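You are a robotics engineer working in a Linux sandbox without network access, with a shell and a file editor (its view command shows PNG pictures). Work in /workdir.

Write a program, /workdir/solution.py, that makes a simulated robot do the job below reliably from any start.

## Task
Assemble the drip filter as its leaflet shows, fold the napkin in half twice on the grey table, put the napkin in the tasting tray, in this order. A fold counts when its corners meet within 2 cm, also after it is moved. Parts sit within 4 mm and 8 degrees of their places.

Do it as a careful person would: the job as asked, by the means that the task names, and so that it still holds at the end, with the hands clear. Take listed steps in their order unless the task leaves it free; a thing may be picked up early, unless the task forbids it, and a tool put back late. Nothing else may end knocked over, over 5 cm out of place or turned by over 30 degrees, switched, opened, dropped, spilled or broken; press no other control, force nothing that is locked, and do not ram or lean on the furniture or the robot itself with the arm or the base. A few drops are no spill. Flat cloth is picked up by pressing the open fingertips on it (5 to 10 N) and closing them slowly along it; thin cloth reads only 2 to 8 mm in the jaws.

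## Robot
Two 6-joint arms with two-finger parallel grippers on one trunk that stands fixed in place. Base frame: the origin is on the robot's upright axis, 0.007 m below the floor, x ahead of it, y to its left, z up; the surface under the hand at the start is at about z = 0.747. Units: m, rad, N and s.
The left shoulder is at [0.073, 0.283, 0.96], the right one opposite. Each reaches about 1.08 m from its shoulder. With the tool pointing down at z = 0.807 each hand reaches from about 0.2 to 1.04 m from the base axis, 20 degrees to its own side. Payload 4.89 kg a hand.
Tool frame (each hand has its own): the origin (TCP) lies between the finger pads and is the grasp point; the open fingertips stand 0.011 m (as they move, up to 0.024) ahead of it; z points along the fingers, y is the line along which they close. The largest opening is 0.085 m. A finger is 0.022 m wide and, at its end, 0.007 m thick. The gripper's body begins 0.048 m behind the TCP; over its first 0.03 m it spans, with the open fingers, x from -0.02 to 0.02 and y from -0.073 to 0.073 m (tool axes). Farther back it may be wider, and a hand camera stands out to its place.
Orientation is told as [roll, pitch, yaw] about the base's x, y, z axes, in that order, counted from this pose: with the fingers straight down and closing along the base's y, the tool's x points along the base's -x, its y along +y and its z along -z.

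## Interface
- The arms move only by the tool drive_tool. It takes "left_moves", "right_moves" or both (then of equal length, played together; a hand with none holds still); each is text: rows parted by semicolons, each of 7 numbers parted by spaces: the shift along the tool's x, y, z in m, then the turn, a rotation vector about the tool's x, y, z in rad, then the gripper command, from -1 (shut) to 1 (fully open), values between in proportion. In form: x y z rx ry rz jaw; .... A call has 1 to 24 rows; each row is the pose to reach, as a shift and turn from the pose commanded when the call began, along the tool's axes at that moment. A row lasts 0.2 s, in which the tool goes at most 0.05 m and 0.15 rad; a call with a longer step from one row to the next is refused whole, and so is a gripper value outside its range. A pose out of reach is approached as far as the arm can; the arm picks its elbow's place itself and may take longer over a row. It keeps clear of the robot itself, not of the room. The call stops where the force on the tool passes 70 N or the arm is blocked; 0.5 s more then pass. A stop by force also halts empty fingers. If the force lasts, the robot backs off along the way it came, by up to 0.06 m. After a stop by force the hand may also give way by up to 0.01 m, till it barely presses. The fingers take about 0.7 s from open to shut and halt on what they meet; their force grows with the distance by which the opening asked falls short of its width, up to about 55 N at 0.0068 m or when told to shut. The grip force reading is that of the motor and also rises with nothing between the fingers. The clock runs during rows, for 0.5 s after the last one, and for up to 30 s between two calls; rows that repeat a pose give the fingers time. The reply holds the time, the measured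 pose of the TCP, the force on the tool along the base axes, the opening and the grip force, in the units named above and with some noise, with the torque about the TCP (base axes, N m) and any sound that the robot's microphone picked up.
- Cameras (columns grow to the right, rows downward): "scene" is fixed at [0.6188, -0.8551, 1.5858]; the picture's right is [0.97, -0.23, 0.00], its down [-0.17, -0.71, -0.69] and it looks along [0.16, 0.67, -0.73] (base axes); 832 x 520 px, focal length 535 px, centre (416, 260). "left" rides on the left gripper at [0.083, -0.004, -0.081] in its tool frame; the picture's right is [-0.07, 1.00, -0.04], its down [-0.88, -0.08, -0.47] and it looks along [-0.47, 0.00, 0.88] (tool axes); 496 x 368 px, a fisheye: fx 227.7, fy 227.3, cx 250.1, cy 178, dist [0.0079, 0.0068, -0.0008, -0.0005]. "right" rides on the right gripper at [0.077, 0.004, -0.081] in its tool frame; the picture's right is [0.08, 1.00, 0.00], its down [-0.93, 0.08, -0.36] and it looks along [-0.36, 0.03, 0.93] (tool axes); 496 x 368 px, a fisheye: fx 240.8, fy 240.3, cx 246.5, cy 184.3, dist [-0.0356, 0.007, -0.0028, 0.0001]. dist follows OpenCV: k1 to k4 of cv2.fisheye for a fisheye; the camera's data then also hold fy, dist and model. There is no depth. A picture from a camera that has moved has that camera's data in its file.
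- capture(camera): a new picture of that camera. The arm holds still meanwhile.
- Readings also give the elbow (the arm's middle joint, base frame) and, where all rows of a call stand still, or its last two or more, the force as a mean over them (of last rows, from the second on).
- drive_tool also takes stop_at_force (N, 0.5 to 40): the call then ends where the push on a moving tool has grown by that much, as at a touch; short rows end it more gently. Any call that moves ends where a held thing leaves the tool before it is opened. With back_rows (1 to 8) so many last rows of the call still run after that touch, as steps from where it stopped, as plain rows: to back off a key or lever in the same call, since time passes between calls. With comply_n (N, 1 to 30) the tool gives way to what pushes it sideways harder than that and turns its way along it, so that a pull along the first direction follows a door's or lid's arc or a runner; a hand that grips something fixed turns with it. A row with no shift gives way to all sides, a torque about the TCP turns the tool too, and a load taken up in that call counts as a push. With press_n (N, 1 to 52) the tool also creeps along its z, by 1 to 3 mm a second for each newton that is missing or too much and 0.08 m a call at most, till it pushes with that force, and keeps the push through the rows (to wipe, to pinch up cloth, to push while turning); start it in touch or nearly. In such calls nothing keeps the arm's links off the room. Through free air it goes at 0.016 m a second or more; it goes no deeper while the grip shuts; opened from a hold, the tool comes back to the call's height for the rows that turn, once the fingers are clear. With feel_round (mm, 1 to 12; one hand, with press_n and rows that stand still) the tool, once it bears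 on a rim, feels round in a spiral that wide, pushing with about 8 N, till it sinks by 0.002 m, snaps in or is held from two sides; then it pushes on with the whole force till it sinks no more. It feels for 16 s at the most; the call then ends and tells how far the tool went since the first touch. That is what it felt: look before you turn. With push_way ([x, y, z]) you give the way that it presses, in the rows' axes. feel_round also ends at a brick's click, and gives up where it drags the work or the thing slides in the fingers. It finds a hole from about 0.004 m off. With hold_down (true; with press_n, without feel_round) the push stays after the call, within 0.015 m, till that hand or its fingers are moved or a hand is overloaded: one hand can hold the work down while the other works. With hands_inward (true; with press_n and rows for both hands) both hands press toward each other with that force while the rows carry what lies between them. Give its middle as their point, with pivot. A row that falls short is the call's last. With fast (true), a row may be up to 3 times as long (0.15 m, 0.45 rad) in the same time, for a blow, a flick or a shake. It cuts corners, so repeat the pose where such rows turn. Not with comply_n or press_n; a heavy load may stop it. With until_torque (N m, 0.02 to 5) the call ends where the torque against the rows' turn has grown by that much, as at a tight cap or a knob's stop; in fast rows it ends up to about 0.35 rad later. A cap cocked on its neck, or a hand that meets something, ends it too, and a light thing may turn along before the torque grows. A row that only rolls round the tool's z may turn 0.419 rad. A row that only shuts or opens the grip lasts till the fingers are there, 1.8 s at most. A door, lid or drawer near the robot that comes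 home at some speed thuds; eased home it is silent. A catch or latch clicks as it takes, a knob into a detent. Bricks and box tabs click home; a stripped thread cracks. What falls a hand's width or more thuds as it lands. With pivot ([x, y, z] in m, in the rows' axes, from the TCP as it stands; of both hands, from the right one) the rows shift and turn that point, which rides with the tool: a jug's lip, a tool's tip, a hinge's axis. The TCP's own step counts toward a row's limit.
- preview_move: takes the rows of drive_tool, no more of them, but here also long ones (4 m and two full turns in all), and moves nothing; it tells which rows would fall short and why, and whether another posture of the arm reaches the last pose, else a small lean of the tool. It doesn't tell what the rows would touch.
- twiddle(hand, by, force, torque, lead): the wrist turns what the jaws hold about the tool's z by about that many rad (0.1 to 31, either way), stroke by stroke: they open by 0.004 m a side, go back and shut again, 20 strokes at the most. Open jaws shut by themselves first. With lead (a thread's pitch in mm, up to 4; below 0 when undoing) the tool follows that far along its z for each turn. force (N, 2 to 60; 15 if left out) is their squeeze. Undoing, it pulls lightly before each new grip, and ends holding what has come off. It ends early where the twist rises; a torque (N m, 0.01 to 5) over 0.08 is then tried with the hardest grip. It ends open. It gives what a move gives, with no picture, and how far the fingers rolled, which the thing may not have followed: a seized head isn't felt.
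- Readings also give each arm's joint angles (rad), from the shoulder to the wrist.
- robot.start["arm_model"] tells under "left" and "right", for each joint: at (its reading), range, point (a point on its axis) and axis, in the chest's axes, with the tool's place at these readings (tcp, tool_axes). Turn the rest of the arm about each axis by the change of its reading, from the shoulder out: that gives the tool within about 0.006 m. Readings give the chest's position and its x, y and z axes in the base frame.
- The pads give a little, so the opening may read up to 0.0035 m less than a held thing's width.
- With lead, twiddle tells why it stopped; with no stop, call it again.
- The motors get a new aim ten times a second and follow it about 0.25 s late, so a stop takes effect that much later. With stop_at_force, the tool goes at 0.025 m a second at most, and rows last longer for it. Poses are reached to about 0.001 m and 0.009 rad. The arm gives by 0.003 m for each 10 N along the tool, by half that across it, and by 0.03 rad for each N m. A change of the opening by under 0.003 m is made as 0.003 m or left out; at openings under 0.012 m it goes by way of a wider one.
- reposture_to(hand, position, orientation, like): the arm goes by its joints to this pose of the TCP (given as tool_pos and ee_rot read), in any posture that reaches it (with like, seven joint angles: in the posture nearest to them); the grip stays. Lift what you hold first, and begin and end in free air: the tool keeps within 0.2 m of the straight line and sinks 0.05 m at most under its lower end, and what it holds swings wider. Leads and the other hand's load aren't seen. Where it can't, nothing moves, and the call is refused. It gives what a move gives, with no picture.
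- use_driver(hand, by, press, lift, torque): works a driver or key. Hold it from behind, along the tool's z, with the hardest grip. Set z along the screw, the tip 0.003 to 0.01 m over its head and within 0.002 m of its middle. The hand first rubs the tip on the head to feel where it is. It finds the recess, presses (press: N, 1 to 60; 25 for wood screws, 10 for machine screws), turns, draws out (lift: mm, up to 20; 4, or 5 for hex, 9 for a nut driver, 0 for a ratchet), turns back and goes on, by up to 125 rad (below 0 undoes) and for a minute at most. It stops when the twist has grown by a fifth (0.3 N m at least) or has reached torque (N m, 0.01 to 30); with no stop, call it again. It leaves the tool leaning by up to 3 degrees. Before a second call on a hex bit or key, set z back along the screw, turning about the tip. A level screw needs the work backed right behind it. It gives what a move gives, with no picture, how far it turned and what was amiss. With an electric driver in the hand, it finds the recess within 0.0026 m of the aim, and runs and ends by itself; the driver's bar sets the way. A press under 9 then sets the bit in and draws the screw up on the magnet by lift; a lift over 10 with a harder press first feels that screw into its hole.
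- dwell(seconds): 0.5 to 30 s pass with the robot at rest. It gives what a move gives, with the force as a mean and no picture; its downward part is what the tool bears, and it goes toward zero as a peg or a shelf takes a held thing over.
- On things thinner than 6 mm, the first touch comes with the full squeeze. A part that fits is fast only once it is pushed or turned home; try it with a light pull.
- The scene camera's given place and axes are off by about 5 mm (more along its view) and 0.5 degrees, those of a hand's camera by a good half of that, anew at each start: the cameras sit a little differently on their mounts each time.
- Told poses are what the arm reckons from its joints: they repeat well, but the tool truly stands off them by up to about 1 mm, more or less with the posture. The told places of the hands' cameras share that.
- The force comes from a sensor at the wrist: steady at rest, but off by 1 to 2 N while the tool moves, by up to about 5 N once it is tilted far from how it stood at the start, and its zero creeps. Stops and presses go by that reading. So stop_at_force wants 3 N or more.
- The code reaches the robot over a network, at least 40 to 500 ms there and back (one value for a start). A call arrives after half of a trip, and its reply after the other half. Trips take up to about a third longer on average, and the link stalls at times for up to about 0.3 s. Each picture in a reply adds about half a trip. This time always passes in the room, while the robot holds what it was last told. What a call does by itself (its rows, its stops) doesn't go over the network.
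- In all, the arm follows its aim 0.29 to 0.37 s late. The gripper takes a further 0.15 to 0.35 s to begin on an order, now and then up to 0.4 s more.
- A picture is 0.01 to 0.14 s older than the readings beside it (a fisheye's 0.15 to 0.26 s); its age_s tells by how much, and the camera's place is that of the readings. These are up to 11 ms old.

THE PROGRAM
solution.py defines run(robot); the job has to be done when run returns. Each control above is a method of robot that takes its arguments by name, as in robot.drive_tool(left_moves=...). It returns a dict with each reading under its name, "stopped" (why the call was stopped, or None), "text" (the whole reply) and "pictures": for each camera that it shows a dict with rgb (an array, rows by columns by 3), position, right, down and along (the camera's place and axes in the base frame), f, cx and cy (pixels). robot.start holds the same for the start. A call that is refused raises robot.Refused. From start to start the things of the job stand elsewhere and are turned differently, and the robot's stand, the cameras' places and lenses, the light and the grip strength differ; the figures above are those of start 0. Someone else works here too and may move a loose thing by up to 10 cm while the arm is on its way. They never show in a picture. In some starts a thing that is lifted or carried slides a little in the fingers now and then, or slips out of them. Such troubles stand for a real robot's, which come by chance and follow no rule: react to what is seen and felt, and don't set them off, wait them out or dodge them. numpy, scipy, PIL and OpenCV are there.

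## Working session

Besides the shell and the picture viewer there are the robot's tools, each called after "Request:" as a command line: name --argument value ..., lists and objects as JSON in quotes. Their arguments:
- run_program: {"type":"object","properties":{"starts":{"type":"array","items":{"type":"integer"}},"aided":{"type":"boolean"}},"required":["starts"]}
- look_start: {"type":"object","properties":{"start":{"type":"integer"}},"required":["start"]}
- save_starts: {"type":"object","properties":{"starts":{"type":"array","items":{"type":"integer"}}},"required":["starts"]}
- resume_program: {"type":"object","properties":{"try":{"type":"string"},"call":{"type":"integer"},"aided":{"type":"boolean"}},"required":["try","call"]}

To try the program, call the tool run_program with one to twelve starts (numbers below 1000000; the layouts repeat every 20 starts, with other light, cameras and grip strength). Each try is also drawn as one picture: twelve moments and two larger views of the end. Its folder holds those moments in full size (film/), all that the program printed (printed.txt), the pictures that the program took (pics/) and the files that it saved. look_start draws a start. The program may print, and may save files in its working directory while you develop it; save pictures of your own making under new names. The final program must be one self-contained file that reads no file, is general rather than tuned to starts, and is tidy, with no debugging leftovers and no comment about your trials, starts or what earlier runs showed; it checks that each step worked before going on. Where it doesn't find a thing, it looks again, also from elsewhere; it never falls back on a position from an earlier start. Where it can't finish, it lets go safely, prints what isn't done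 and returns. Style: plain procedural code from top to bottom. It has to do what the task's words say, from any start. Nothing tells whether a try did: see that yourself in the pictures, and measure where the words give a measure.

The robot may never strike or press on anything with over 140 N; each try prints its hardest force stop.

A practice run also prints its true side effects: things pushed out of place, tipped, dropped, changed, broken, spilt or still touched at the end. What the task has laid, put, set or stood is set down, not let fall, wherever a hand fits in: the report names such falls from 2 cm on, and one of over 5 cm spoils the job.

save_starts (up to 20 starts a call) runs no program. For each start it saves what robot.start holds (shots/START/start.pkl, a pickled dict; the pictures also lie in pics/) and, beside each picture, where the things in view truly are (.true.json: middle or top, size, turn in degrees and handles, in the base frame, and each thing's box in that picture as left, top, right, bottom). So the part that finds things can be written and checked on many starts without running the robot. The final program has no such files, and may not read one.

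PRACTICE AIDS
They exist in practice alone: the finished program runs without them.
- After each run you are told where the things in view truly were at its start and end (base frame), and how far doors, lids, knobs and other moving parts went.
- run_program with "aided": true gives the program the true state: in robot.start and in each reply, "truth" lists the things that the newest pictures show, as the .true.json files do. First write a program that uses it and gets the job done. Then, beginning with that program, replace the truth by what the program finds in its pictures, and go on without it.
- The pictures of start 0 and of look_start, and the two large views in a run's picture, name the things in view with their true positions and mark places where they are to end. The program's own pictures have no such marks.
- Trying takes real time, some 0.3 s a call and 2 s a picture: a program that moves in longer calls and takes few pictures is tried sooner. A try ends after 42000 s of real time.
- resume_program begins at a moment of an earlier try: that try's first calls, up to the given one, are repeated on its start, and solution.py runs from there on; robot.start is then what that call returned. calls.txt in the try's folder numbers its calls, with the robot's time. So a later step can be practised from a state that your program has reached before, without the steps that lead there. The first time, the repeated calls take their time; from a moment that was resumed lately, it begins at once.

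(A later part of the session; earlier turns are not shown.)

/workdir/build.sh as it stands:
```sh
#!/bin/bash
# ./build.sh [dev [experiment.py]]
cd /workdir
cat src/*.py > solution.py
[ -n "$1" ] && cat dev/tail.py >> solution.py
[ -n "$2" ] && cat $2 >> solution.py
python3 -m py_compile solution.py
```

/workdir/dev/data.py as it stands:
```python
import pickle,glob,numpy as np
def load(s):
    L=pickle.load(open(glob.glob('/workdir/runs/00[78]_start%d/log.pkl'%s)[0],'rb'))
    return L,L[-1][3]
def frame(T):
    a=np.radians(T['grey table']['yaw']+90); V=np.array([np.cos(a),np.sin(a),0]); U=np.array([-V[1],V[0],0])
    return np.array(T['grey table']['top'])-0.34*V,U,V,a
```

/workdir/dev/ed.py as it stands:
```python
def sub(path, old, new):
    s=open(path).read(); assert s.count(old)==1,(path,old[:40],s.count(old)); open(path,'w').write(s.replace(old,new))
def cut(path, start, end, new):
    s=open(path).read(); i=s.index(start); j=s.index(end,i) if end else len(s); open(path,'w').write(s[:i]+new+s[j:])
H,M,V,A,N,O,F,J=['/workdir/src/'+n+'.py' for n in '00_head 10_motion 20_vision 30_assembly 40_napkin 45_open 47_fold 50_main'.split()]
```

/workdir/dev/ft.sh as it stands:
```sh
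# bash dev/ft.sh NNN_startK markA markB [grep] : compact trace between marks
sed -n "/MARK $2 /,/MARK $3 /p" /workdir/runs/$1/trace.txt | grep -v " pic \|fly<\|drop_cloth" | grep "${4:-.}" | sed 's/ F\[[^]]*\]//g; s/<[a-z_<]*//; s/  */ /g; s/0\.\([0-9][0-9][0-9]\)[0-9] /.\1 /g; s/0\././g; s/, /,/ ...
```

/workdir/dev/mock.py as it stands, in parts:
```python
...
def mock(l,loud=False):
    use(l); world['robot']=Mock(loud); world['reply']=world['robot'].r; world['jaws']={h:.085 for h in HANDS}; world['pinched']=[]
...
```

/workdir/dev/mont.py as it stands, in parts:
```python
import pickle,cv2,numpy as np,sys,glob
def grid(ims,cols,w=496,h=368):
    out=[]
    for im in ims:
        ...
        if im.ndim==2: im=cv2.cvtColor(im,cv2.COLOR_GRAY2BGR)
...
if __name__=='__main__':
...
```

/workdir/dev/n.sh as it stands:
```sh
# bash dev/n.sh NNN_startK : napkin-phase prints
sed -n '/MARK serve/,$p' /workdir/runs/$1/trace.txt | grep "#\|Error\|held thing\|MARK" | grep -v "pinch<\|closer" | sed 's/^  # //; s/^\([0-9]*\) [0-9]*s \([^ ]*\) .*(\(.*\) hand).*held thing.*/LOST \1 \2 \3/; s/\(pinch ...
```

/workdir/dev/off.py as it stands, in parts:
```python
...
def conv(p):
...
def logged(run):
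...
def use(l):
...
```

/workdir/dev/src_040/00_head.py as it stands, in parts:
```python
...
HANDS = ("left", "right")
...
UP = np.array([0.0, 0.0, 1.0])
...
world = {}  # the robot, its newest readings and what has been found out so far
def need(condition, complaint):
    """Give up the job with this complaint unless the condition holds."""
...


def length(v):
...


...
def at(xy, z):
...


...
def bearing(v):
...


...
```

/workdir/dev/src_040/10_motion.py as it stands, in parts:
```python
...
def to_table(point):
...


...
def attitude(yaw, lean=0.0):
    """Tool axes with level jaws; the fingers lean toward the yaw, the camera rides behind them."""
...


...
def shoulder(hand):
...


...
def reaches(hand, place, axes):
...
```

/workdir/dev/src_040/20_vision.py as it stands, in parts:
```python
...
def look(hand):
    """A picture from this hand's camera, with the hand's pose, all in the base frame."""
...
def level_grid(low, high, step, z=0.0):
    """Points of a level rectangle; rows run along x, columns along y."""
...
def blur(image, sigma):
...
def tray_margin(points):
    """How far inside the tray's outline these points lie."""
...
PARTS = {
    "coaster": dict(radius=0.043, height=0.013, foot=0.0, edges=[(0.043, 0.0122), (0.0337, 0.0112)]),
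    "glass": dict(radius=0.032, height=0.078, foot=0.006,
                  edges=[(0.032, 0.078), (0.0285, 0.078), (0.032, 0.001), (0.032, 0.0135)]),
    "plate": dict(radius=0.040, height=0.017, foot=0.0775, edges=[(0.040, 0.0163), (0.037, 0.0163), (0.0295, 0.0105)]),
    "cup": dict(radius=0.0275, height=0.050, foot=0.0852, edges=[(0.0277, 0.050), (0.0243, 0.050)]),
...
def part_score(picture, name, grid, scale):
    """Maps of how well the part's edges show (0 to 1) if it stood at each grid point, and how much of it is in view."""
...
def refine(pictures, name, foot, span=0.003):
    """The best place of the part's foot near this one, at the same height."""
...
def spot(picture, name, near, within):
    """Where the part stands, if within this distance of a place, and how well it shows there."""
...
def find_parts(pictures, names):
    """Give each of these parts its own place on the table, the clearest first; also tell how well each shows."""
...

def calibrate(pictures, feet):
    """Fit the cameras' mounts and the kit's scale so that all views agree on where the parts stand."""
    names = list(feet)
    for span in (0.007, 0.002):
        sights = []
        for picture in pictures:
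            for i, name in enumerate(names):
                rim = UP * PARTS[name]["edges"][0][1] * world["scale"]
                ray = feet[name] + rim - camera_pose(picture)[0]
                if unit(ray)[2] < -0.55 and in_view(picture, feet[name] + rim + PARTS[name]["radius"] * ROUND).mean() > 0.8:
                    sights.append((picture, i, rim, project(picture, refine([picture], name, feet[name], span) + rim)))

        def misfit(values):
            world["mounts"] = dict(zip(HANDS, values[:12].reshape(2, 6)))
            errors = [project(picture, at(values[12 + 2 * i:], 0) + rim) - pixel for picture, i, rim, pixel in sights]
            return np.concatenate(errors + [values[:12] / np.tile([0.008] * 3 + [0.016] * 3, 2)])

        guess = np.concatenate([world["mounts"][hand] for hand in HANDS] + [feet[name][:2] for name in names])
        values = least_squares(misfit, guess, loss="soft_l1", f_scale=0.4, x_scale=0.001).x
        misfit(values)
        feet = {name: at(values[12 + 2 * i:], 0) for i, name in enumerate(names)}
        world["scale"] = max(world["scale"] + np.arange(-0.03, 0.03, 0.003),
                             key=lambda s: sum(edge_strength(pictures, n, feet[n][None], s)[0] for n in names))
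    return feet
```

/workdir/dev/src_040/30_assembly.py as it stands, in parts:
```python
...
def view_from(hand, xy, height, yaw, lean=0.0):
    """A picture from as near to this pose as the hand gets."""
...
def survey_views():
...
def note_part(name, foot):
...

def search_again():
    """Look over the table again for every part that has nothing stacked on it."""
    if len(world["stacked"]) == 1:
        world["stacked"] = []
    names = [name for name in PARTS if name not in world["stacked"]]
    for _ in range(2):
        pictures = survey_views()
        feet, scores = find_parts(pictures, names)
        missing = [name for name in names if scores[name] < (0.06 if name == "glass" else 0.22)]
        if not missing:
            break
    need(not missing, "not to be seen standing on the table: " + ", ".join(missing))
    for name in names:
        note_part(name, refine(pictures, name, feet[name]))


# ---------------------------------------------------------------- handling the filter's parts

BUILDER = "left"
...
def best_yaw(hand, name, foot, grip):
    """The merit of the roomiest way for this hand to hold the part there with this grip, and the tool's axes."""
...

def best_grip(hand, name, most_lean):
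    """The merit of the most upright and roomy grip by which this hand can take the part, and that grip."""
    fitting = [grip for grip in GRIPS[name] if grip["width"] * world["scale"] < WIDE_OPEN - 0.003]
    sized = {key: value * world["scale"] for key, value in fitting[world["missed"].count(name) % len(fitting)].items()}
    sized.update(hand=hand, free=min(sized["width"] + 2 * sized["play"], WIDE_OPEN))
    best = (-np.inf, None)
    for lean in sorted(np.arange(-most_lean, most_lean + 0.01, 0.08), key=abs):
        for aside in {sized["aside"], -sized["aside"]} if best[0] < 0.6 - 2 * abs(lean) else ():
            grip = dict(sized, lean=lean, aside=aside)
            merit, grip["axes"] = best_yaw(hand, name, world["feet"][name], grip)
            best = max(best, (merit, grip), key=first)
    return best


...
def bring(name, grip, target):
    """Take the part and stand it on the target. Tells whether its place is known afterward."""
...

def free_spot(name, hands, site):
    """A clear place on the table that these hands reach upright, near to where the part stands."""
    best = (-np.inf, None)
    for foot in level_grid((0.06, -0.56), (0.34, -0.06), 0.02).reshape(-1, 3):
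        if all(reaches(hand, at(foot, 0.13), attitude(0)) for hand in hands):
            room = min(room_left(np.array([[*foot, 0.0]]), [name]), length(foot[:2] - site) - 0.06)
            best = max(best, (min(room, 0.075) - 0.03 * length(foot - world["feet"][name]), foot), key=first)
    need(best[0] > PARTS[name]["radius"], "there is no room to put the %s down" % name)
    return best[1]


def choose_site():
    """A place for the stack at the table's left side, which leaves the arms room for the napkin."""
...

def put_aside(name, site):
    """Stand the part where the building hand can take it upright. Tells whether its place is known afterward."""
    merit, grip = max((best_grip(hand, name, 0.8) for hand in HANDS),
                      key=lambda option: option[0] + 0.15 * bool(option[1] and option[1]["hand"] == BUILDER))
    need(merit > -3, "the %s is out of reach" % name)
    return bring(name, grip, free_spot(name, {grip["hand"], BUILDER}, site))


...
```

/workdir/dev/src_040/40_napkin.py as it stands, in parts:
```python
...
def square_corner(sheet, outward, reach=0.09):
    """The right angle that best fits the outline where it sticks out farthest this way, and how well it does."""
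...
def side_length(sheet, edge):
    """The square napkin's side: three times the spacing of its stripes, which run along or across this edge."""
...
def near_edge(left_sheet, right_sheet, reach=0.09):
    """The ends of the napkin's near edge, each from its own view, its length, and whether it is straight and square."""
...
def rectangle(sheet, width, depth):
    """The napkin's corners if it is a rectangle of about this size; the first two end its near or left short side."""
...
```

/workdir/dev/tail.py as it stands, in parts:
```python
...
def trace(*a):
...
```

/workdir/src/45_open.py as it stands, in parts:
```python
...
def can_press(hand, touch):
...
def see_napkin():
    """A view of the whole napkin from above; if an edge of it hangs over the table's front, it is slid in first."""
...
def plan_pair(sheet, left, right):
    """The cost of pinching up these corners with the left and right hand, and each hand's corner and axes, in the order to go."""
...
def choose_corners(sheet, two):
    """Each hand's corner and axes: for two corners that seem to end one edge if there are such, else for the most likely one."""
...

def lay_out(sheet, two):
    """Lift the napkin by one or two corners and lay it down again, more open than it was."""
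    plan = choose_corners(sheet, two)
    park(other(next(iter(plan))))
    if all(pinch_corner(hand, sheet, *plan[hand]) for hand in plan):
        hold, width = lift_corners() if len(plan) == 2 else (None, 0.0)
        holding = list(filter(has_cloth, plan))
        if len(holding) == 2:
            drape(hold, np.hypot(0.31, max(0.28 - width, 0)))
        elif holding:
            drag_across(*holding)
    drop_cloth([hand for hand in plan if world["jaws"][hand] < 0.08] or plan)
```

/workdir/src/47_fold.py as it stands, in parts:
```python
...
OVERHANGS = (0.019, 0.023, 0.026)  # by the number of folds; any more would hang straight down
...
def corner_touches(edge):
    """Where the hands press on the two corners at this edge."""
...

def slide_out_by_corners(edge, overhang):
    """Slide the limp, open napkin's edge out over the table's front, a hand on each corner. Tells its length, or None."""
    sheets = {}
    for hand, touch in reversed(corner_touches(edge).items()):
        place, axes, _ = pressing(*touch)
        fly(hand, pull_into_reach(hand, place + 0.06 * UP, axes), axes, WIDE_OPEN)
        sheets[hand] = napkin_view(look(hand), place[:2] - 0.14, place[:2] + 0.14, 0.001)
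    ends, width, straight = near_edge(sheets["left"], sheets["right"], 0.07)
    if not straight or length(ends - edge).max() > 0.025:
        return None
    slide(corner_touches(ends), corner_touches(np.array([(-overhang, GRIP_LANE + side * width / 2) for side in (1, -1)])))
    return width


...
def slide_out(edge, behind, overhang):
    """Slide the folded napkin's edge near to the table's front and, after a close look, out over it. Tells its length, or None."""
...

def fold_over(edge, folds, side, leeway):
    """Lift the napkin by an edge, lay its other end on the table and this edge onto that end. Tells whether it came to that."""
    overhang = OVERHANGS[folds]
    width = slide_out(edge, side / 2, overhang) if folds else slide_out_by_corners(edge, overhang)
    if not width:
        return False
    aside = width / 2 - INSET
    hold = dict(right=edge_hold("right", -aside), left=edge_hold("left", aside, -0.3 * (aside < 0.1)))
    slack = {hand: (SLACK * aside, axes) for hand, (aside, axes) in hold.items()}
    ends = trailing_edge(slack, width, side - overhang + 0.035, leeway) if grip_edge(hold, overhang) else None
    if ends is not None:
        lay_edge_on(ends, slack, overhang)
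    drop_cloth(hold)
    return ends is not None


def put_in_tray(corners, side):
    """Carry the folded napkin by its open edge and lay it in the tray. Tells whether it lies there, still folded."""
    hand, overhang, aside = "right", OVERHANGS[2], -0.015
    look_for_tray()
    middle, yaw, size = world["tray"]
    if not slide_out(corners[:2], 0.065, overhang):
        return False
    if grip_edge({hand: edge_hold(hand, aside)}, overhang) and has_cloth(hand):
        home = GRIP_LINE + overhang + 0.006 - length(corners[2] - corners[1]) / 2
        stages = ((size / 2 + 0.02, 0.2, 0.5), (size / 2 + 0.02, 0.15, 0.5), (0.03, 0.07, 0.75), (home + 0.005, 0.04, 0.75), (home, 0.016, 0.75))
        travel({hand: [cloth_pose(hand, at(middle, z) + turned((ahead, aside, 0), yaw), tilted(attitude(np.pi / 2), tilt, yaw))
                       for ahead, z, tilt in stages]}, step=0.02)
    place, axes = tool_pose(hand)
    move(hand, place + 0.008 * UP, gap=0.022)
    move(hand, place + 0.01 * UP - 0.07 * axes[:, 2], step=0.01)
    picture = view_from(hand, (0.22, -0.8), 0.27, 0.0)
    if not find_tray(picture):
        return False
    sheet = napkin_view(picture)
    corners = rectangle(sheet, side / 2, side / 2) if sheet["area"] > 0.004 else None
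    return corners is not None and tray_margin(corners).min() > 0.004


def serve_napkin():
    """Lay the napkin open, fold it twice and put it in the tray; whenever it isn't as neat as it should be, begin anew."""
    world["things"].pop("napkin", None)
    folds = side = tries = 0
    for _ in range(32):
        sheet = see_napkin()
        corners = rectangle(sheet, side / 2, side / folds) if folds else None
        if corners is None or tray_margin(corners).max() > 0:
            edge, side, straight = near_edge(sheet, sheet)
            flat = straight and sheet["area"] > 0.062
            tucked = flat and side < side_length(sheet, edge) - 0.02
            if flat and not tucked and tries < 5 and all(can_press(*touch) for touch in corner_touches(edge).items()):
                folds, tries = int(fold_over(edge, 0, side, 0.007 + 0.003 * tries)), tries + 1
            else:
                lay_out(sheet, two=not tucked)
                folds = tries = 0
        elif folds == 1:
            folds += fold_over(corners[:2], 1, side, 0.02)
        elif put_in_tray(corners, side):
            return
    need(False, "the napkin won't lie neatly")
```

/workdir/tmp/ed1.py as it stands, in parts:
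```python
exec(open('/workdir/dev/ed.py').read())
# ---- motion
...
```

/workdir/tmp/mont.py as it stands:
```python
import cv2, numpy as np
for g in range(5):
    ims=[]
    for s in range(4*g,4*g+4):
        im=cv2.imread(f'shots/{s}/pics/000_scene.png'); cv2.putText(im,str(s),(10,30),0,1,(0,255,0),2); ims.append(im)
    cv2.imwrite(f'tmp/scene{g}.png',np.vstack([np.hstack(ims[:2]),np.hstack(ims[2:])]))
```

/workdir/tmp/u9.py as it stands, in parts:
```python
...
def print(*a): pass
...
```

View /workdir/tmp/a.png

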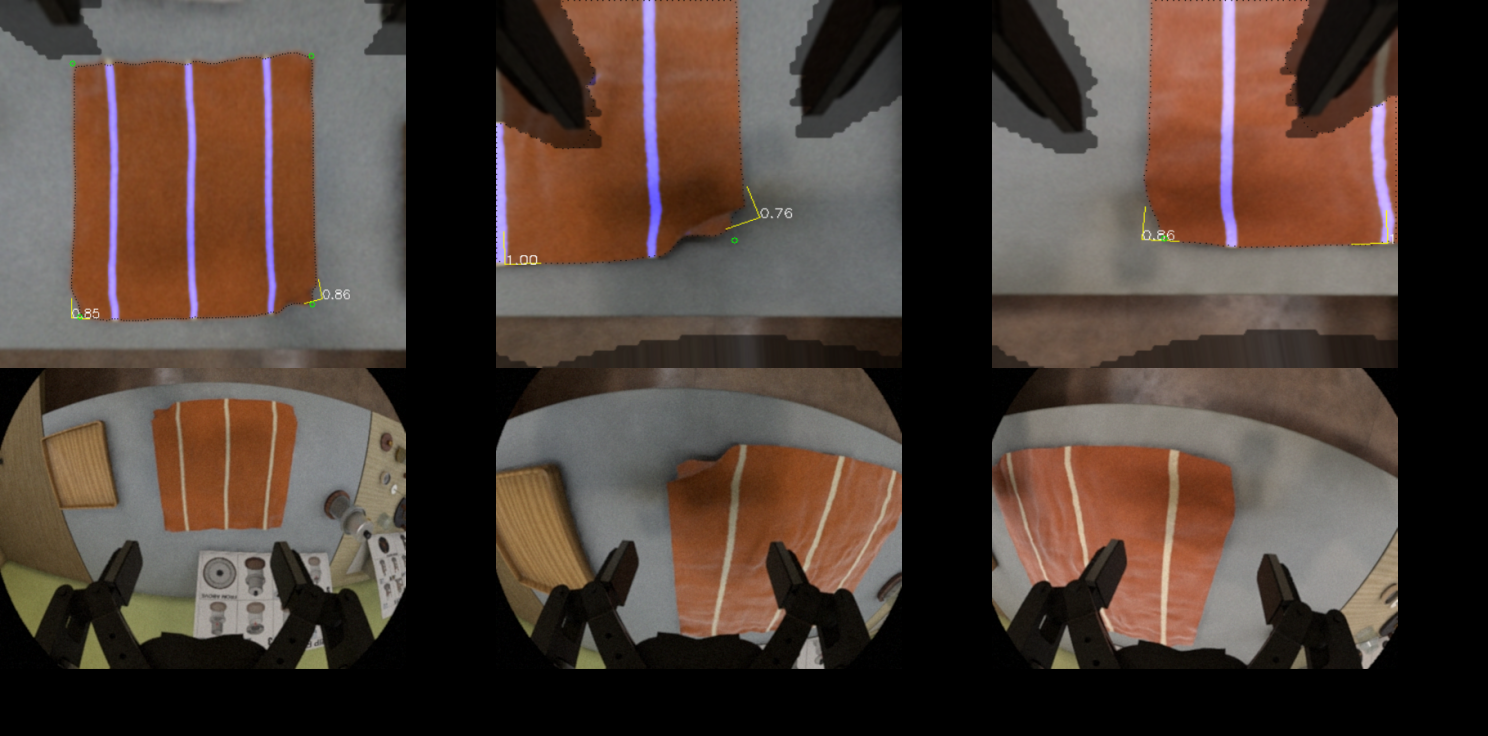

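```bash
cd /workdir && bash dev/n.sh 040_start59 | cut -c1-300 | tail -n +20 | grep -v "^fold_over[0-9]* [0-9]*;edge .3[45]. straight .9[67]. own [.0-9 ]*;edge"; python3 dev/fq.py 040 | cut -c5-200; bash dev/ft.sh 040_start67 put_in_tray0 end
```

```text
lay_out3 439;area .089 merit .30 r [ .341 -.598] .41 l [ .333 -.251] .60;right pinch 1.4;left pinch 1.4;stretch .284 -> .306;edge .345 straight .989 own .89 .87 ;side .321;
lay_out4 513;area .078 merit .13 r [ .131 -.612 ] .28 l [ .072 -.304] .26;right pinch 2.2;left pinch 2.2;stretch .263 -> .277;edge .324 straight .998 own 1.00 .88 ;side .315;
fold_over20 541;edge .325 straight .997 own 1.00 .83 ;shut [.001, .001];edge .333 straight 1.000 own 1.00 .87 ;edge .340 straight .997 own .92 .90 ;side .324;
fold_over21 574;edge .342 straight .995 own .96 .86 ;shut [.002, .001];edge .333 straight 1.000 own 1.00 1.00 ;sides [.330 .161 .332 .161] of .170 .340 area .94;sides [.161 .330 .161 .332 ] of .170 .340 area .94;
fold_over22 606;edge .161 straight 1.000 own 1.00 1.00 ;shut [.002, .002];edge .168 straight 1.000 own 1.00 1.00 ;sides [.163 .159 .165 .160] of .170 .170 area .93;
put_in_tray0 639;edge .163 straight 1.000 own 1.00 1.00 ;shut [.003];sides [.162 .160 .168 .162] of .170 .170 area .95;
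end 664;
start51 held .321 trail .326 st 1.000 own .85 .99 x 22 skew -2 off -2 z [13,0] moved [[-1,3],[0,-1]] err [[-1,-1,1],[-7,5,4]] seen [[-4,5],[-8,0]]
start51 held .156 trail .170 st 1.000 own 1.00 1.00 x 32 skew -11 off -13 z [1,0] moved [[-1,-1],[0,0]] err [[2,-5,5],[5,4,5]]
start52 held .317 trail .326 st .999 own 1.00 1.00 x 32 skew +4 off -3 z [1,1] moved [[1,0],[-2,-1]] err [[5,4,3],[8,13,1]] seen [[-4,1],[4,2]]
start52 held .164 trail .157 st .999 own 1.00 1.00 x 43 skew -8 off -12 z [1,3] moved [[-1,0],[-2,0]] err [[-4,8,3],[9,6,2]]
start53 held .335 trail .332 st 1.000 own 1.00 1.00 x 42 skew -17 off -13 z [1,1] moved [[-1,-1],[-1,1]] err [[-1,-2,3],[-2,-1,1]] seen [[-2,-1],[-4,0]]
start53 held .163 trail .170 st 1.000 own 1.00 1.00 x 50 skew -2 off +4 z [5,1] moved [[1,-2],[1,0]] err [[-2,2,1],[2,0,5]]
start55 held .298 trail .306 st .997 own .77 1.00 x 25 skew +8 off -4 z [15,1] moved [[4,0],[-11,-2]] err [[-8,-27,-2],[10,-2,0]] seen [[-6,-16],[-5,-1]]
start55 held .329 trail .320 st .999 own 1.00 .96 x 44 skew -9 off -1 z [5,1] moved [[-1,1],[-4,0]] err [[3,7,-2],[-19,-8,6]] seen [[-7,3],[-22,-11]]
start55 held .160 trail .160 st 1.000 own 1.00 1.00 x 61 skew -9 off -3 z [12,6] moved [[-24,-11],[-10,4]] err [[1,-8,1],[5,-5,10]]
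start56 held .322 trail .324 st .999 own .77 .99 x 38 skew +9 off +6 z [21,1] moved [[-6,0],[0,0]] err [[3,1,3],[-1,9,6]] seen [[-5,7],[-3,-3]]
start56 held .156 trail .166 st 1.000 own 1.00 1.00 x 50 skew +6 off +16 z [10,1] moved [[-1,0],[0,0]] err [[1,-1,4],[4,2,1]]
start57 held .332 trail .324 st .999 own 1.00 .95 x 35 skew -11 off -10 z [0,0] moved [[0,0],[0,0]] err [[-4,-4,2],[-8,3,0]] seen [[-8,-2],[-8,4]]
start57 held .160 trail .170 st 1.000 own 1.00 1.00 x 45 skew +3 off +13 z [4,4] moved [[-1,-1],[0,0]] err [[-1,7,0],[0,3,1]]
start58 held .330 trail .329 st 1.000 own 1.00 1.00 x 45 skew +4 off +2 z [1,6] moved [[0,0],[-1,-1]] err [[-5,-1,4],[-2,-2,1]] seen [[0,3],[0,-4]]
start58 held .162 trail .171 st 1.000 own 1.00 1.00 x 41 skew +5 off +11 z [3,1] moved [[-1,0],[0,0]] err [[2,6,1],[3,3,5]]
start59 held .342 trail .333 st 1.000 own 1.00 1.00 x 58 skew -1 off -4 z [0,6] moved [[0,0],[-4,0]] err [[5,-3,1],[-3,10,2]] seen [[0,1],[-1,3]]
start59 held .161 trail .168 st 1.000 own 1.00 1.00 x 59 skew +0 off +0 z [0,1] moved [[0,-1],[0,0]] err [[4,6,4],[3,3,1]]
start60 held .326 trail .327 st .999 own 1.00 1.00 x 31 skew -10 off -16 z [2,2] moved [[-1,0],[-3,1]] err [[-7,-4,0],[1,7,1]] seen [[-4,-1],[-7,6]]
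start60 held .160 trail .161 st .999 own 1.00 1.00 x 44 skew +0 off +9 z [5,9] moved [[1,-1],[0,0]] err [[-4,7,2],[-1,3,0]]
start67 held .329 trail .327 st 1.000 own 1.00 1.00 x 44 skew +6 off -5 z [3,1] moved [[-1,0],[-3,0]] err [[-7,-10,7],[-3,3,2]] seen [[-5,-4],[-4,-1]]
start67 held .157 trail .168 st 1.000 own 1.00 1.00 x 50 skew +14 off +30 z [1,2] moved [[0,0],[0,0]] err [[0,9,3],[3,4,11]]
start70 held .317 trail .314 st .996 own .82 1.00 x 29 skew +4 off +6 z [9,1] moved [[-3,2],[-4,3]] err [[-6,-7,5],[8,1,17]] seen [[-9,0],[-3,-3]]
start70 held .164 trail .161 st .999 own 1.00 .99 x 30 skew -3 off +3 z [0,10] moved [[-1,0],[-1,-1]] err [[1,2,9],[0,2,0]]
MARK put_in_tray0 471 [[44,-462,1],[42,-461,1],[47,-458,12],[42,-452,4]]
475 feel_down R [ .113 -.388 .0133] g.084 C[[44,-462,1],[42,-461,1],[47,-458,12],[42,-452,5]] touch
476 slide R [ .086 -.360 .013 ] g.085 C[[25,-441,1],[22,-440,1],[27,-438,12],[21,-432,4]] 
477 slide R [ .084 -.360 .0615] g.084 C[[25,-441,1],[22,-440,1],[27,-438,12],[21,-432,4]] 
 # edge .163 straight .999 own 1.00 1.00 [ .020 -.2776] [ .020 -.4408] bulge .003
481 feel_down R [ .080 -.359 .0135] g.084 C[[25,-441,1],[22,-440,1],[27,-438,12],[21,-432,4]] touch
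482 slide R [ .034 -.359 .0132] g.085 C[[-20,-441,-2],[-22,-439,-9],[-21,-437,8],[-25,-432,-1]] 
483 slide R [ .034 -.359 .0619] g.084 C[[-18,-441,-9],[-19,-440,-14],[-21,-437,2],[-23,-431,-8]] 
485 grip_edge R [-.034 -.375 .0019] g.062 C[[-18,-441,-9],[-19,-440,-14],[-21,-437,2],[-23,-431,-8]] 
486 grip_edge R [-.006 -.375 .0346] g.049 C[[-23,-439,3],[-25,-436,-1],[-18,-437,15],[-25,-431,8]] 
487 grip_edge R [-.022 -.374 .0185] g.003 C[[-24,-438,6],[-27,-435,0],[-18,-438,19],[-25,-430,11]] 
 # shut [.0033]
488 grip_edge R [ .051 -.374 .2118] g.002 C[[23,-424,197],[15,-412,187],[45,-436,205],[35,-425,203]] 
489 put_in_tray R [ .256 -.746 .2244] g.002 C[[225,-790,207],[220,-781,197],[247,-807,215],[238,-793,214]] 
490 put_in_tray R [ .099 -.814 .0391] g.002 C[[86,-870,14],[88,-854,5],[96,-876,29],[90,-868,26]] 
491 put_in_tray R [ .099 -.814 .0457] g.022 C[[83,-869,11],[88,-857,5],[90,-874,24],[84,-864,16]] 
492 put_in_tray R [ .051 -.815 .0992] g.022 C[[82,-873,5],[88,-856,5],[89,-877,17],[84,-870,11]] 
 # sides [.157 .158 .158 .1633] of .164 .164 area .95
MARK end 496 [[82,-873,5],[88,-856,5],[89,-877,17],[84,-870,11]]
```

```bash
cd /workdir
python3 dev/res.py 040 | cut -c1-90; cat > tmp/v4.py <<'E'
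exec(open('/workdir/dev/off.py').read())
for d in sorted(glob.glob('/workdir/runs/03[67]*')+glob.glob('/workdir/runs/040*')):
    L=logged(d.split('/')[-1])
    ids=[i for i,l in enumerate(L) if 'search_again' in l['where']]
    for k in range(0,min(len(ids),14),7):
        ps=[use(L[i]) for i in ids[k:k+7]]
        if len(world['stacked'])<2: continue
        t0=time.time()
        old=world['feet']['coaster']
        grid=level_grid(old-.16,old+.16,.0012)
        score=sum(part_score(p,n,grid+UP*world['feet'][n][2],world['scale'])[0] for p in ps for n in world['stacked'])
        score=blur(score,1)
        b=grid.reshape(-1,3)[score.argmax()]
        tr=to_table(L[ids[k+6]]['truth']['coaster']['centre'])
        print(d[-2:],len(world['stacked']),np.round(1000*(b-tr)[:2],1),np.round(1000*(b-old)[:2],1),'%.2f next %.2f'%(score.max(),score[length(grid-b)>.02].max()),'%.1fs'%(time.time()-t0))
E
python3 tmp/v4.py
```

```text
51 722s LFFT lost[] search0 miss0 high[13.6 13.5 13.4 13.3 13.6 13.2 13.5 13.4 20.7 13.4 7
52 1130s LLFFFFFFT lost[] search1 miss0 high[0.1 -0.2 2.3 1.2 0.0 -0.1] cpu 31 | off 1 til
53 798s LFFFFT lost[] search0 miss0 high[0.0 0.3 0.7 0.7 0.7] cpu 19 | off 1 tilt 0 dz 0 0
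55 1773s LLLLLFLLFFFLLLLLFFFT lost[] search0 miss0 high[-0.1 -0.1 0.1 0.4 -0.0] cpu 56 | o
56 1191s LLLLLLFFT lost[] search0 miss0 high[-0.1 0.8 5.8 6.0 6.0 5.9 5.9 5.9 5.9 6.2 5.9 
57 955s LLLFFFT lost[] search0 miss0 high[0.3 0.5 0.9 0.8 0.9] cpu 27 | off 2 tilt 0 dz -1
58 856s LLLLFFT lost[] search0 miss0 high[-0.1 0.8 3.5 3.5 3.3 3.7 3.4 3.6 3.8 3.6 5.4 3.2
59 1741s LFFFFFLFFFFFLFFFFFLFFFFFLFFFT lost[] search1 miss0 high[0.0 -0.5 0.4 0.4 0.5] cpu
60 1333s LLLLFLFFFFFLFFT lost[] search1 miss0 high[0.1 0.6 6.2 5.9 6.1 5.6 6.1 0.4 0.2 0.9
62 1046s  lost['coaster'] search11 miss0 high[0.0 0.1] cpu 53 | off 392 tilt 0 dz 0 1 1 -8
67 1092s LLLFLLLLFFFT lost[] search0 miss0 high[0.2 0.5 0.8 0.6 0.6] cpu 37 | off 1 tilt 0
70 931s LLLFFT lost['coaster', 'carry_edge'] search1 miss0 high[1.8 0.6 0.1 0.5 -1.6] cpu 
40 5 [-1.4 -0.1] [-0.4 -0.4] 11.37 next 4.94 1.7s
49 3 [0.3 1.3] [0.8 0.8] 5.82 next 3.15 1.0s
62 3 [ 1.9 -0. ] [29.6 59.6] 6.78 next 4.80 1.0s
```

```bash
cd /workdir && cat > tmp/p1.py <<'E'
exec(open('/workdir/dev/ed.py').read())
sub(V,'''def calibrate(pictures, feet):''','''def stack_shift(pictures):
    """How far the stack has been moved as a whole."""
    near = world["feet"]["coaster"]
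    grid = level_grid(near - 0.16, near + 0.16, 0.0012)
    score = sum(part_score(picture, name, grid + UP * world["feet"][name][2], world["scale"])[0]
                for picture in pictures for name in world["stacked"])
    return grid.reshape(-1, 3)[blur(score, 1.0).argmax()] - near


def calibrate(pictures, feet):''')
cut(A,'def search_again():','# ---------------------------------------------------------------- handling','''def follow_stack(shift):
    """Note that the stack has been moved by about so much, and take its new axis from a close look."""
    for name in world["stacked"]:
        note_part(name, world["feet"][name] + shift)
    bearer = [name for name in world["stacked"] if name != "press"][-1]
    xy, _, top = world["things"][bearer]
    note_part(bearer, spot(view_from(BUILDER, xy, top + 0.04, 0.0), bearer, world["feet"][bearer], 0.006)[0])
    world["site"] = world["feet"][bearer][:2]


def search_again():
    """Look over the table again for the stack and for every part that is still loose."""
    if len(world["stacked"]) == 1:
        world["stacked"] = []
    names = [name for name in PARTS if name not in world["stacked"]]
    for _ in range(2):
        pictures = survey_views()
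        if world["stacked"] and length(shift := stack_shift(pictures)) > 0.003:
            follow_stack(shift)
        feet, scores = find_parts(pictures, names)
        missing = [name for name in names if scores[name] < (0.06 if name == "glass" else 0.22)]
        if not missing:
            break
    need(not missing, "not to be seen standing on the table: " + ", ".join(missing))
    for name in names:
        note_part(name, refine(pictures, name, feet[name]))


''')
sub(A,'def best_grip(hand, name, most_lean):','def best_grip(hand, name, least_lean, most_lean):')
sub(A,'np.arange(-most_lean, most_lean + 0.01, 0.08)','np.arange(least_lean, most_lean + 0.01, 0.08)')
sub(A,'def free_spot(name, hands, site):','def free_spot(name, hands):')
sub(A,'length(foot[:2] - site) - 0.06','length(foot[:2] - world["site"]) - 0.06')
cut(A,'def put_aside(name, site):',None,'''def put_aside(name):
    """Stand the part where the building hand can take it upright. Tells whether its place is known afterward."""
    merit, grip = max((best_grip(hand, name, -0.8, 0.8) for hand in HANDS),
                      key=lambda option: option[0] + 0.15 * bool(option[1] and option[1]["hand"] == BUILDER))
    need(merit > -3, "the %s is out of reach" % name)
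    return bring(name, grip, free_spot(name, {grip["hand"], BUILDER}))


def stacking_grip(name):
    """A roomy grip for the building hand, as upright as the stack's distance allows, or None."""
    above = at(world["site"], 0.2)
    outward = bearing(above - shoulder(BUILDER))
    lean = next((lean for lean in np.arange(0, 0.6, 0.08) if reaches(BUILDER, above, attitude(outward, lean))), 0.6)
    leeway = 0 if name == "press" or lean else 0.16
    merit, grip = best_grip(BUILDER, name, lean - leeway, lean + leeway)
    return grip if merit + 2 * lean > -0.5 else None


def stack(name):
    """Put the part onto the stack; if it is far off or badly seated, or another is in its way, that is first put aside."""
    for _ in range(10):
        target = at(world["site"], PARTS[name]["foot"] * world["scale"])
        if length(world["feet"][name] - target) < (0.008 if name == "coaster" else 0.003):
            world["stacked"].append(name)
            world["site"] = world["site"] + (world["feet"][name] - target)[:2] * {"glass": 0.5, "press": 0}.get(name, 1)
            return
        in_the_way = [n for n in list(PARTS)[1:] if name == "coaster" and length(world["feet"][n] - target) < 0.06 + PARTS[n]["radius"]]
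        grip = None if in_the_way or world["feet"][name][2] else stacking_grip(name)
        if not (bring(name, grip, target) if grip else put_aside((in_the_way + [name])[0])):
            search_again()
            if name != "coaster" and not world["stacked"]:
                return
    need(False, "the %s won't go into its place" % name)


def assemble():
    """Stack the parts in the leaflet's order, each centred on the one that bears it."""
    world["site"] = choose_site()
    for _ in range(20):
        stack(list(PARTS)[len(world["stacked"])])
        if len(world["stacked"]) == len(PARTS):
            return
    need(False, "the glass won't go into its place")


''')
E
python3 tmp/p1.py && ./build.sh dev && grep -n "HIGH\|glass seen\|#" runs/040_start51/trace.txt | head -32 | tr '\n' ' '; sed -n '/bring:glass/,/HIGH/p' runs/040_start51/trace.txt | head -14 | cut -c1-130
```

```text
14:  # front [array([ 0.0019, -0.2002,  0.    ]), array([ 0.0019, -0.4998,  0.    ])] 36:  # [ 0.29  -0.065] 40:  # coaster seen 0.2 0.92 52:  # put -0.3 58:  # coaster seen 0.6 0.90 61:  # glass seen 1.3 0.27 71:  # put -0.1 77:  # glass seen 0.4 0.36 80:  # glass seen 0.7 0.45 92:  # HIGH 13.6 97:  # HIGH 13.5 102:  # HIGH 13.4 107:  # HIGH 13.3 112:  # HIGH 13.6 117:  # HIGH 13.2 122:  # HIGH 13.5 127:  # HIGH 13.4 131:  # HIGH 20.7 136:  # HIGH 13.4 142:  # glass seen 4.1 0.51 145:  # glass seen 0.1 0.53 155:  # put 0.6 161:  # glass seen 0.8 0.46 164:  # glass seen 0.1 0.45 176:  # HIGH 7.2 181:  # HIGH 7.1 185:  # HIGH 0.1 191:  # glass seen 0.6 0.53 194:  # plate seen 0.7 0.77 207:  # HIGH 0.3 213:  # plate seen 0.7 0.72 216:  # cup seen 1.2 0.77 55 119s take:glass<bring:glass<put_aside L [ 0.3871 -0.4032  0.126 ] g0.0832 F[0.4, 0.5, 2.5]  
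56 120s take:glass<bring:glass<put_aside L [ 0.3985 -0.4086  0.1088] g0.0832 F[0.7, -0.2, 2.1]  
57 123s feel_down<take:glass<bring L [ 0.3983 -0.4089  0.0684] g0.0832 F[1.0, 0.1, 2.9]  
58 125s work_fingers<take:glass<bring L [ 0.3961 -0.4078  0.0734] g0.0675 F[1.0, 0.2, 1.1]  
59 126s take:glass<bring:glass<put_aside L [ 0.3961 -0.4079  0.0736] g0.0664 F[-0.1, 0.5, 2.4]  
60 128s bring:glass<put_aside:glass<stack L [ 0.3958 -0.4077  0.0854] g0.0664 F[1.4, 0.2, -0.7]  
61 130s glide<bring:glass<put_aside L [ 0.2998 -0.3394  0.0939] g0.0664 F[1.2, 0.0, 0.5]  
62 131s seat:glass<bring:glass<put_aside L [ 0.2999 -0.3398  0.0938] g0.0664 F[1.3, 0.0, 0.6]  
63 133s feel_down<seat:glass<bring L [ 0.2991 -0.3392  0.0735] g0.0664 F[0.7, 0.2, 0.1]  stopped in row 9 (left hand): the force o
  # put -0.1
64 134s let_go:glass<bring:glass<put_aside L [ 0.2991 -0.3392  0.0738] g0.0664 F[0.7, 0.4, 0.3]  
65 136s work_fingers<let_go:glass<bring L [ 0.3007 -0.3411  0.0696] g0.0835 F[0.3, -0.1, 2.4]  
66 138s let_go:glass<bring:glass<put_aside L [ 0.2995 -0.339   0.1317] g0.0835 F[0.6, 1.2, 2.4]  
67 139s let_go:glass<bring:glass<put_aside L [ 0.2994 -0.339   0.1315] g0.0835 F[0.5, 1.2, 2.1]  
```

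```bash
cd /workdir && cat > tmp/p2.py <<'E'
exec(open('/workdir/dev/ed.py').read())
sub(O,'''def lay_out(sheet, two):
    """Lift the napkin by one or two corners and lay it down again, more open than it was."""
    plan = choose_corners(sheet, two)
''','''def lay_out(sheet, plan):
    """Lift the napkin by one or two corners and lay it down again, more open than it was."""
''')
sub(F,'''def fold_over(edge, folds, side, leeway):
    """Lift the napkin by an edge, lay its other end on the table and this edge onto that end. Tells whether it came to that."""
    overhang = OVERHANGS[folds]
    width = slide_out(edge, side / 2, overhang) if folds else slide_out_by_corners(edge, overhang)
    if not width:
        return False
''','''def fold_over(width, overhang, side, leeway):
    """Lift the napkin by its overhanging edge, lay its other end on the table and the edge onto that. Tells whether it came to that."""
''')
sub(F,'OVERHANGS[2], -0.015','OVERHANGS[2], -0.032')
cut(F,'def serve_napkin():',None,'''def serve_napkin():
    """Lay the napkin open, fold it twice and put it in the tray; whenever it isn't as neat as it should be, begin anew."""
    world["things"].pop("napkin", None)
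    folds = side = tries = 0
    for _ in range(45):
        sheet = see_napkin()
        corners = rectangle(sheet, side / 2, side / folds) if folds else None
        if corners is None or tray_margin(corners).max() > 0:
            edge, side, straight = near_edge(sheet, sheet)
            flat = straight and sheet["area"] > 0.062
            whole = flat and side > side_length(sheet, edge) - 0.02
            if whole and tries < 5 and (width := slide_out_by_corners(edge, OVERHANGS[0])):
                folds, tries = int(fold_over(width, OVERHANGS[0], side, 0.007 + 0.003 * tries)), tries + 1
            else:
                turn_over = whole and plan_pair(sheet, square_corner(sheet, 0.75 * np.pi), square_corner(sheet, -0.75 * np.pi))[1]
                lay_out(sheet, turn_over or choose_corners(sheet, two=whole or not flat))
                folds = tries = 0
        elif folds == 1:
            if width := slide_out(corners[:2], side / 2, OVERHANGS[1]):
                folds += fold_over(width, OVERHANGS[1], side, 0.02)
        elif put_in_tray(corners, side):
            return
    need(False, "the napkin won't lie neatly")


''')
sub(F,'''    sheets = {}
    for hand, touch in reversed''','''    if not all(can_press(*touch) for touch in corner_touches(edge).items()):
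        return None
    sheets = {}
    for hand, touch in reversed''')
E
python3 tmp/p2.py && ./build.sh dev && cat dev/mock.py tmp/t7.py && bash dev/n.sh 040_start55 | cut -c1-260
```

```text
# kinematic stand-in for the robot: exec after dev/off.py, then mock(logged_entry); .worst = least room to things / between arms / spare reach
class Mock:
    class Refused(Exception): pass
    def __init__(s,loud):
        s.r={'stopped':None}; s.floor=0.0015; s.loud=loud; s.worst=dict(room=(1,''),arms=(1,''),spare=(1,'')); s.rows=0
        for h in HANDS: s.r.update({h+'_tool_pos':np.array([.46,.483*SIDE[h],1.06]),h+'_ee_rot':[0,0,0],h+'_finger_gap':.085})
    def drive_tool(s,**k):
        s.r=dict(s.r); f=sys._getframe(2); balls={}
        while f.f_code.co_name in('travel','move','glide','fly','carry_edge'): f=f.f_back
        who=f.f_code.co_name
        for h in HANDS:
            balls[h]=[arm_balls(h,*tool_pose(h),finger_gap(h))]*25
            if h+'_moves' not in k: continue
            rows=np.array([r.split() for r in k[h+'_moves'].split(';')],float); assert len(rows)<=24
            R0=Rotation.from_euler('xyz',s.r[h+'_ee_rot']).as_matrix()@FINGERS_DOWN; p0=s.r[h+'_tool_pos']
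            full=np.vstack([np.zeros(7),rows]); rot=Rotation.from_rotvec(full[:,3:6])
            assert length(np.diff(full[:,:3],axis=0)).max()<=.05 and (rot[:-1].inv()*rot[1:]).magnitude().max()<=.15,'long row '+who
            poses=[(to_table(p0+R0@r[:3]),world['axes'].T@R0@q.as_matrix(),(r[6]+1)*.0425) for r,q in zip(full,rot)]
            balls[h]=[arm_balls(h,*p) for p in poses]
            for key,v in (('room',min(map(room_left,balls[h]))),('spare',min(arm_shape(h,*p[:2])[1] for p in poses))): s.worst[key]=min(s.worst[key],(round(float(v),3),who+h[0]))
            s.r.update({h+'_tool_pos':p0+R0@rows[-1,:3],h+'_ee_rot':Rotation.from_matrix(R0@rot[-1].as_matrix()@FINGERS_DOWN).as_euler('xyz'),h+'_finger_gap':max((rows[-1,6]+1)*.0425,s.floor)})
            if s.loud: sys.stdout.write('   %s %s %d %s\n'%(who,h[0],len(rows),np.round(to_table(s.r[h+'_tool_pos']),3)))
        s.rows+=len(rows)
        s.worst['arms']=min(s.worst['arms'],(round(float(min(map(room_between,*balls.values()))),3),who))
        return s.r
def mock(l,loud=False):
    use(l); world['robot']=Mock(loud); world['reply']=world['robot'].r; world['jaws']={h:.085 for h in HANDS}; world['pinched']=[]
def snap(*a): pass
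exec(open('/workdir/dev/off.py').read()); exec(open('/workdir/dev/mock.py').read())
L=logged('037_start48'); print([(i,l['where'].split('<')[2:4]) for i,l in enumerate(L) if 55<i<69])
mock(L[56]); seq=iter([56,57,58,59,60,61,62,63,64,65,66,67,68])
look=lambda h: conv(L[next(seq)]['pic'])
serve_napkin(); [withdraw(h) for h in HANDS]; print(world['robot'].worst)

serve_napkin0 215;edge .176 straight .987 own .68 .90 ;
lay_out0 218;area .027 merit .10 r [ .140 -.575] .98;right pinch 2.0;edge .156 straight .983 own 1.00 .77 ;
lay_out1 234;area .057 merit .27 l [ .048 -.327] .97 r [ .278 -.373] .08;left pinch .0;left pinch 1.6;right pinch 2.0;stretch .205 -> .235;edge .291 straight 1.000 own 1.00 1.00 ;side .318;
lay_out2 269;area .082 merit .10 r [ .042 -.274] .97;right pinch .0;right pinch 2.0;edge .048 straight .843 own .61 .47 ;
lay_out3 289;area .045 merit .14 r [ .293 -.646 ] .24 l [ .009 -.509] .06;right pinch 1.6;left pinch 2.0;stretch .309 -> .359;edge .389 straight .705 own .30 .44 ;
lay_out4 319;area .045 merit .84 r [ .141 -.444] .94 l [ .324 -.245] .13;right pinch 2.0;left pinch .0;left pinch 2.0;stretch .251 -> .255;edge .296 straight .996 own 1.00 .95 ;side .315;
fold_over0 351;edge .294 straight .999 own 1.00 .89 ;shut [.001, .002];edge .276 straight .997 own .99 1.00 ;edge .289 straight 1.000 own .96 .98 ;side .315;
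lay_out5 385;area .096 merit .08 r [ .017 -.536] .69;right pinch 2.0;edge .150 straight .872 own .50 .90 ;
lay_out6 400;area .045 merit .24 r [ .087 -.515] .25 l [ .077 -.358] .80;right pinch 1.6;left pinch 1.6;stretch .145 -> .289;edge .317 straight .992 own 1.00 .74 ;side .321;
fold_over1 428;edge .297 straight .983 own 1.00 .77 ;edge .317 straight .991 own 1.00 .73 ;side .321;
fold_over2 437;edge .298 straight .984 own 1.00 .76 ;edge .310 straight .995 own 1.00 .73 ;side .321;
fold_over3 446;edge .298 straight .985 own 1.00 .77 ;shut [.002, .002];edge .306 straight .997 own .77 1.00 ;sides [.325 .155 .336 .153] of .155 .310 area 1.09;sides [.153 .325 .155 .336] of .155 .310 area 1.09;edge .325 straight .998 own .92 .93 ;
lay_out7 479;area .052 merit .68 r [ .024 -.568] .45 l [ .040 -.242] .88;right pinch 2.0;left pinch 2.0;stretch .290 -> .307;edge .306 straight .996 own .50 1.00 ;
lay_out8 508;area .050 merit .28 r [ .318 -.582] .09 l [ .099 -.455 ] .22;right pinch 2.0;left pinch 1.6;stretch .202 -> .235;edge .225 straight 1.000 own .98 1.00 ;side .318;
lay_out9 538;area .076 merit .09 r [ .360 -.541 ] .12;right pinch 2.0;edge .326 straight .997 own 1.00 .81 ;
lay_out10 554;area .060 merit .29 r [ .318 -.616] .16 l [ .129 -.322] .12;right pinch .0;right pinch 2.0;left pinch 2.0;stretch .309 -> .334;edge .326 straight .999 own 1.00 .83 ;side .321;
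lay_out11 589;area .072 merit 1.00 r [ .106 -.537] .66 l [ .172 -.217] .92;right pinch 2.0;left pinch 1.6;stretch .271 -> .280;edge .321 straight 1.000 own .96 1.00 ;side .318;
fold_over4 617;edge .326 straight .998 own 1.00 1.00 ;shut [.012, .002];edge .319 straight .999 own .89 1.00 ;edge .331 straight .999 own 1.00 .99 ;side .321;
fold_over5 651;edge .329 straight .996 own 1.00 .94 ;shut [.001, .001];edge .320 straight .999 own 1.00 .96 ;sides [.320 .161 .334 .158] of .166 .331 area .97;sides [.158 .320 .161 .334] of .166 .331 area .97;
fold_over6 684;edge .160 straight 1.000 own 1.00 1.00 ;shut [.002, .002];edge .160 straight 1.000 own 1.00 1.00 ;sides [.160 .161 .165 .162] of .166 .166 area .98;
put_in_tray0 717;edge .163 straight 1.000 own 1.00 1.00 ;shut [.003];sides [.160 .162 .168 .165] of .166 .166 area 1.00;
end 741;
```

```bash
cd /workdir && cat > tmp/v5.py <<'E'
import re,glob
for d in sorted(glob.glob('/workdir/runs/03[67]*')+glob.glob('/workdir/runs/040*')):
    tr='\n'.join(l for l in open(d+'/trace.txt').read().split('\n') if '#' in l or 'MARK' in l)
    out=[]
    for m in re.finditer(r'# edge (\S+) .*\n  # side (\S+)\nMARK fold_over.*\n  # edge (\S+) straight (\S+) own (\S+) (\S+) .*\n  # shut',tr):
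        f,s,c,st,o1,o2=map(float,m.groups()); out.append('%d%+d(%d)'%(s*1000,round((c-s)*1000),100*min(o1,o2)))
    print(d[-2:],*out)
E
python3 tmp/v5.py
```

```text
40 309+28(89) 318+0(73) 330+12(100)
42 324+4(100)
44 327+7(100) 318+27(100) 324+10(95)
54 324+14(100) 315+25(100)
41 318+10(100)
43 300+26(100)
45 300+12(77)
46 300+6(94) 324+1(100)
47
48 309+21(100)
49 318-3(100)
50
51 306+15(100)
52 297+4(86) 318+17(92) 309+3(94) 318+17(91) 312+5(100)
53 312+19(100) 321+8(99) 321+14(100)
55 315-21(89) 321-23(77) 318+8(100) 321+8(94)
56 315+7(100)
57 321-2(100) 321+11(94)
58 315+15(100)
59 309+22(81) 315+10(83) 324+18(86)
60 318+8(100) 321+5(100)
62
67 324+7(100) 312+18(100) 324+5(100)
70 273+44(87)
```

```bash
cd /workdir && cat > tmp/p3.py <<'E'
exec(open('/workdir/dev/ed.py').read())
sub(F,'def slide_out_by_corners(edge, overhang):','def slide_out_by_corners(edge, side, overhang):')
sub(F,'if not straight or length(ends - edge).max() > 0.025:','if not straight or width < side - 0.01 or length(ends - edge).max() > 0.025:')
sub(F,'''            whole = flat and side > side_length(sheet, edge) - 0.02
            if whole and tries < 5 and (width := slide_out_by_corners(edge, OVERHANGS[0])):''','''            whole = flat and side > (by_stripes := side_length(sheet, edge)) - 0.02
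            if whole and tries < 5 and (width := slide_out_by_corners(edge, by_stripes, OVERHANGS[0])):''')
E
python3 tmp/p3.py && ./build.sh dev && cat > tmp/t7.py <<'E'
exec(open('/workdir/dev/off.py').read()); exec(open('/workdir/dev/mock.py').read())
import builtins
def replay(run,start,fn):
    global look,print
    L=logged(run); i0=start(L); mock(L[i0]); seq=iter(range(i0,len(L)))
    world.setdefault('site',world['feet'][[n for n in world['stacked'] if n!='press'][-1]][:2])
    look=lambda h: conv(L[next(seq)]['pic'])
    print=lambda *a:None
    try: fn()
    except StopIteration: builtins.print('out of pics')
    builtins.print(run,world['robot'].worst)
nap=lambda L:[i for i,l in enumerate(L) if 'see_napkin' in l['where']][0]
replay('040_start51',nap,serve_napkin)
_l=lay_out
def lay_out(sheet,plan):
    builtins.print({h:c['tip'] for h,(c,_) in plan.items()}); raise StopIteration
replay('040_start59',lambda L:48,serve_napkin)
def f():
    search_again(); builtins.print(world['site'],world['feet'])
    for sh in ((0,0),(.03,0),(.07,0),(0,-.1)):
        s0=world['site']; world['site']=s0+sh
        gs=[stacking_grip(n) for n in ('cup','press','lid')]
        builtins.print(sh,[g and (round(g['lean'],2),round(best_yaw('left',n,at(world['site'],PARTS[n]['foot']),g)[0],2)) for g,n in zip(gs,('cup','press','lid'))]); world['site']=s0
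replay('040_start62',lambda L:34,f)
E
python3 tmp/t7.py 2>&1 | cut -c1-400
```

```text
040_start51 {'room': (-0.012, 'put_in_trayr'), 'arms': (-0.027, 'grip_edge'), 'spare': (0.016, 'draper')}
{'right': array([ 0.06615374, -0.58884041]), 'left': array([ 0.0428121 , -0.24697666])}
out of pics
040_start59 {'room': (0.045, 'slide_out_by_cornersl'), 'arms': (0.118, 'slide_out_by_corners'), 'spare': (0.047, 'slide_out_by_cornersr')}
[ 0.25893004 -0.07692679] {'cup': array([ 0.1548, -0.3704,  0.    ]), 'lid': array([ 0.297 , -0.2333,  0.    ]), 'plate': array([ 0.25893004, -0.07692679,  0.080755  ]), 'coaster': array([ 0.31936026, -0.01533486,  0.        ]), 'press': array([ 0.1272 , -0.21365,  0.     ]), 'glass': array([ 0.31870245, -0.01635538,  0.006252  ])}
(0, 0) [(np.float64(0.0), np.float64(0.68)), (np.float64(0.0), np.float64(0.68)), (np.float64(0.0), np.float64(0.68))]
(0.03, 0) [(np.float64(0.0), np.float64(0.68)), (np.float64(0.0), np.float64(0.68)), (np.float64(0.0), np.float64(0.68))]
(0.07, 0) [(np.float64(0.0), np.float64(0.68)), (np.float64(0.0), np.float64(0.68)), (np.float64(0.0), np.float64(0.68))]
(0, -0.1) [(np.float64(0.0), np.float64(0.68)), (np.float64(0.0), np.float64(0.68)), (np.float64(0.0), np.float64(0.68))]
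040_start62 {'room': (0.03, 'view_froml'), 'arms': (0.379, 'park'), 'spare': (0.015, 'view_froml')}
```

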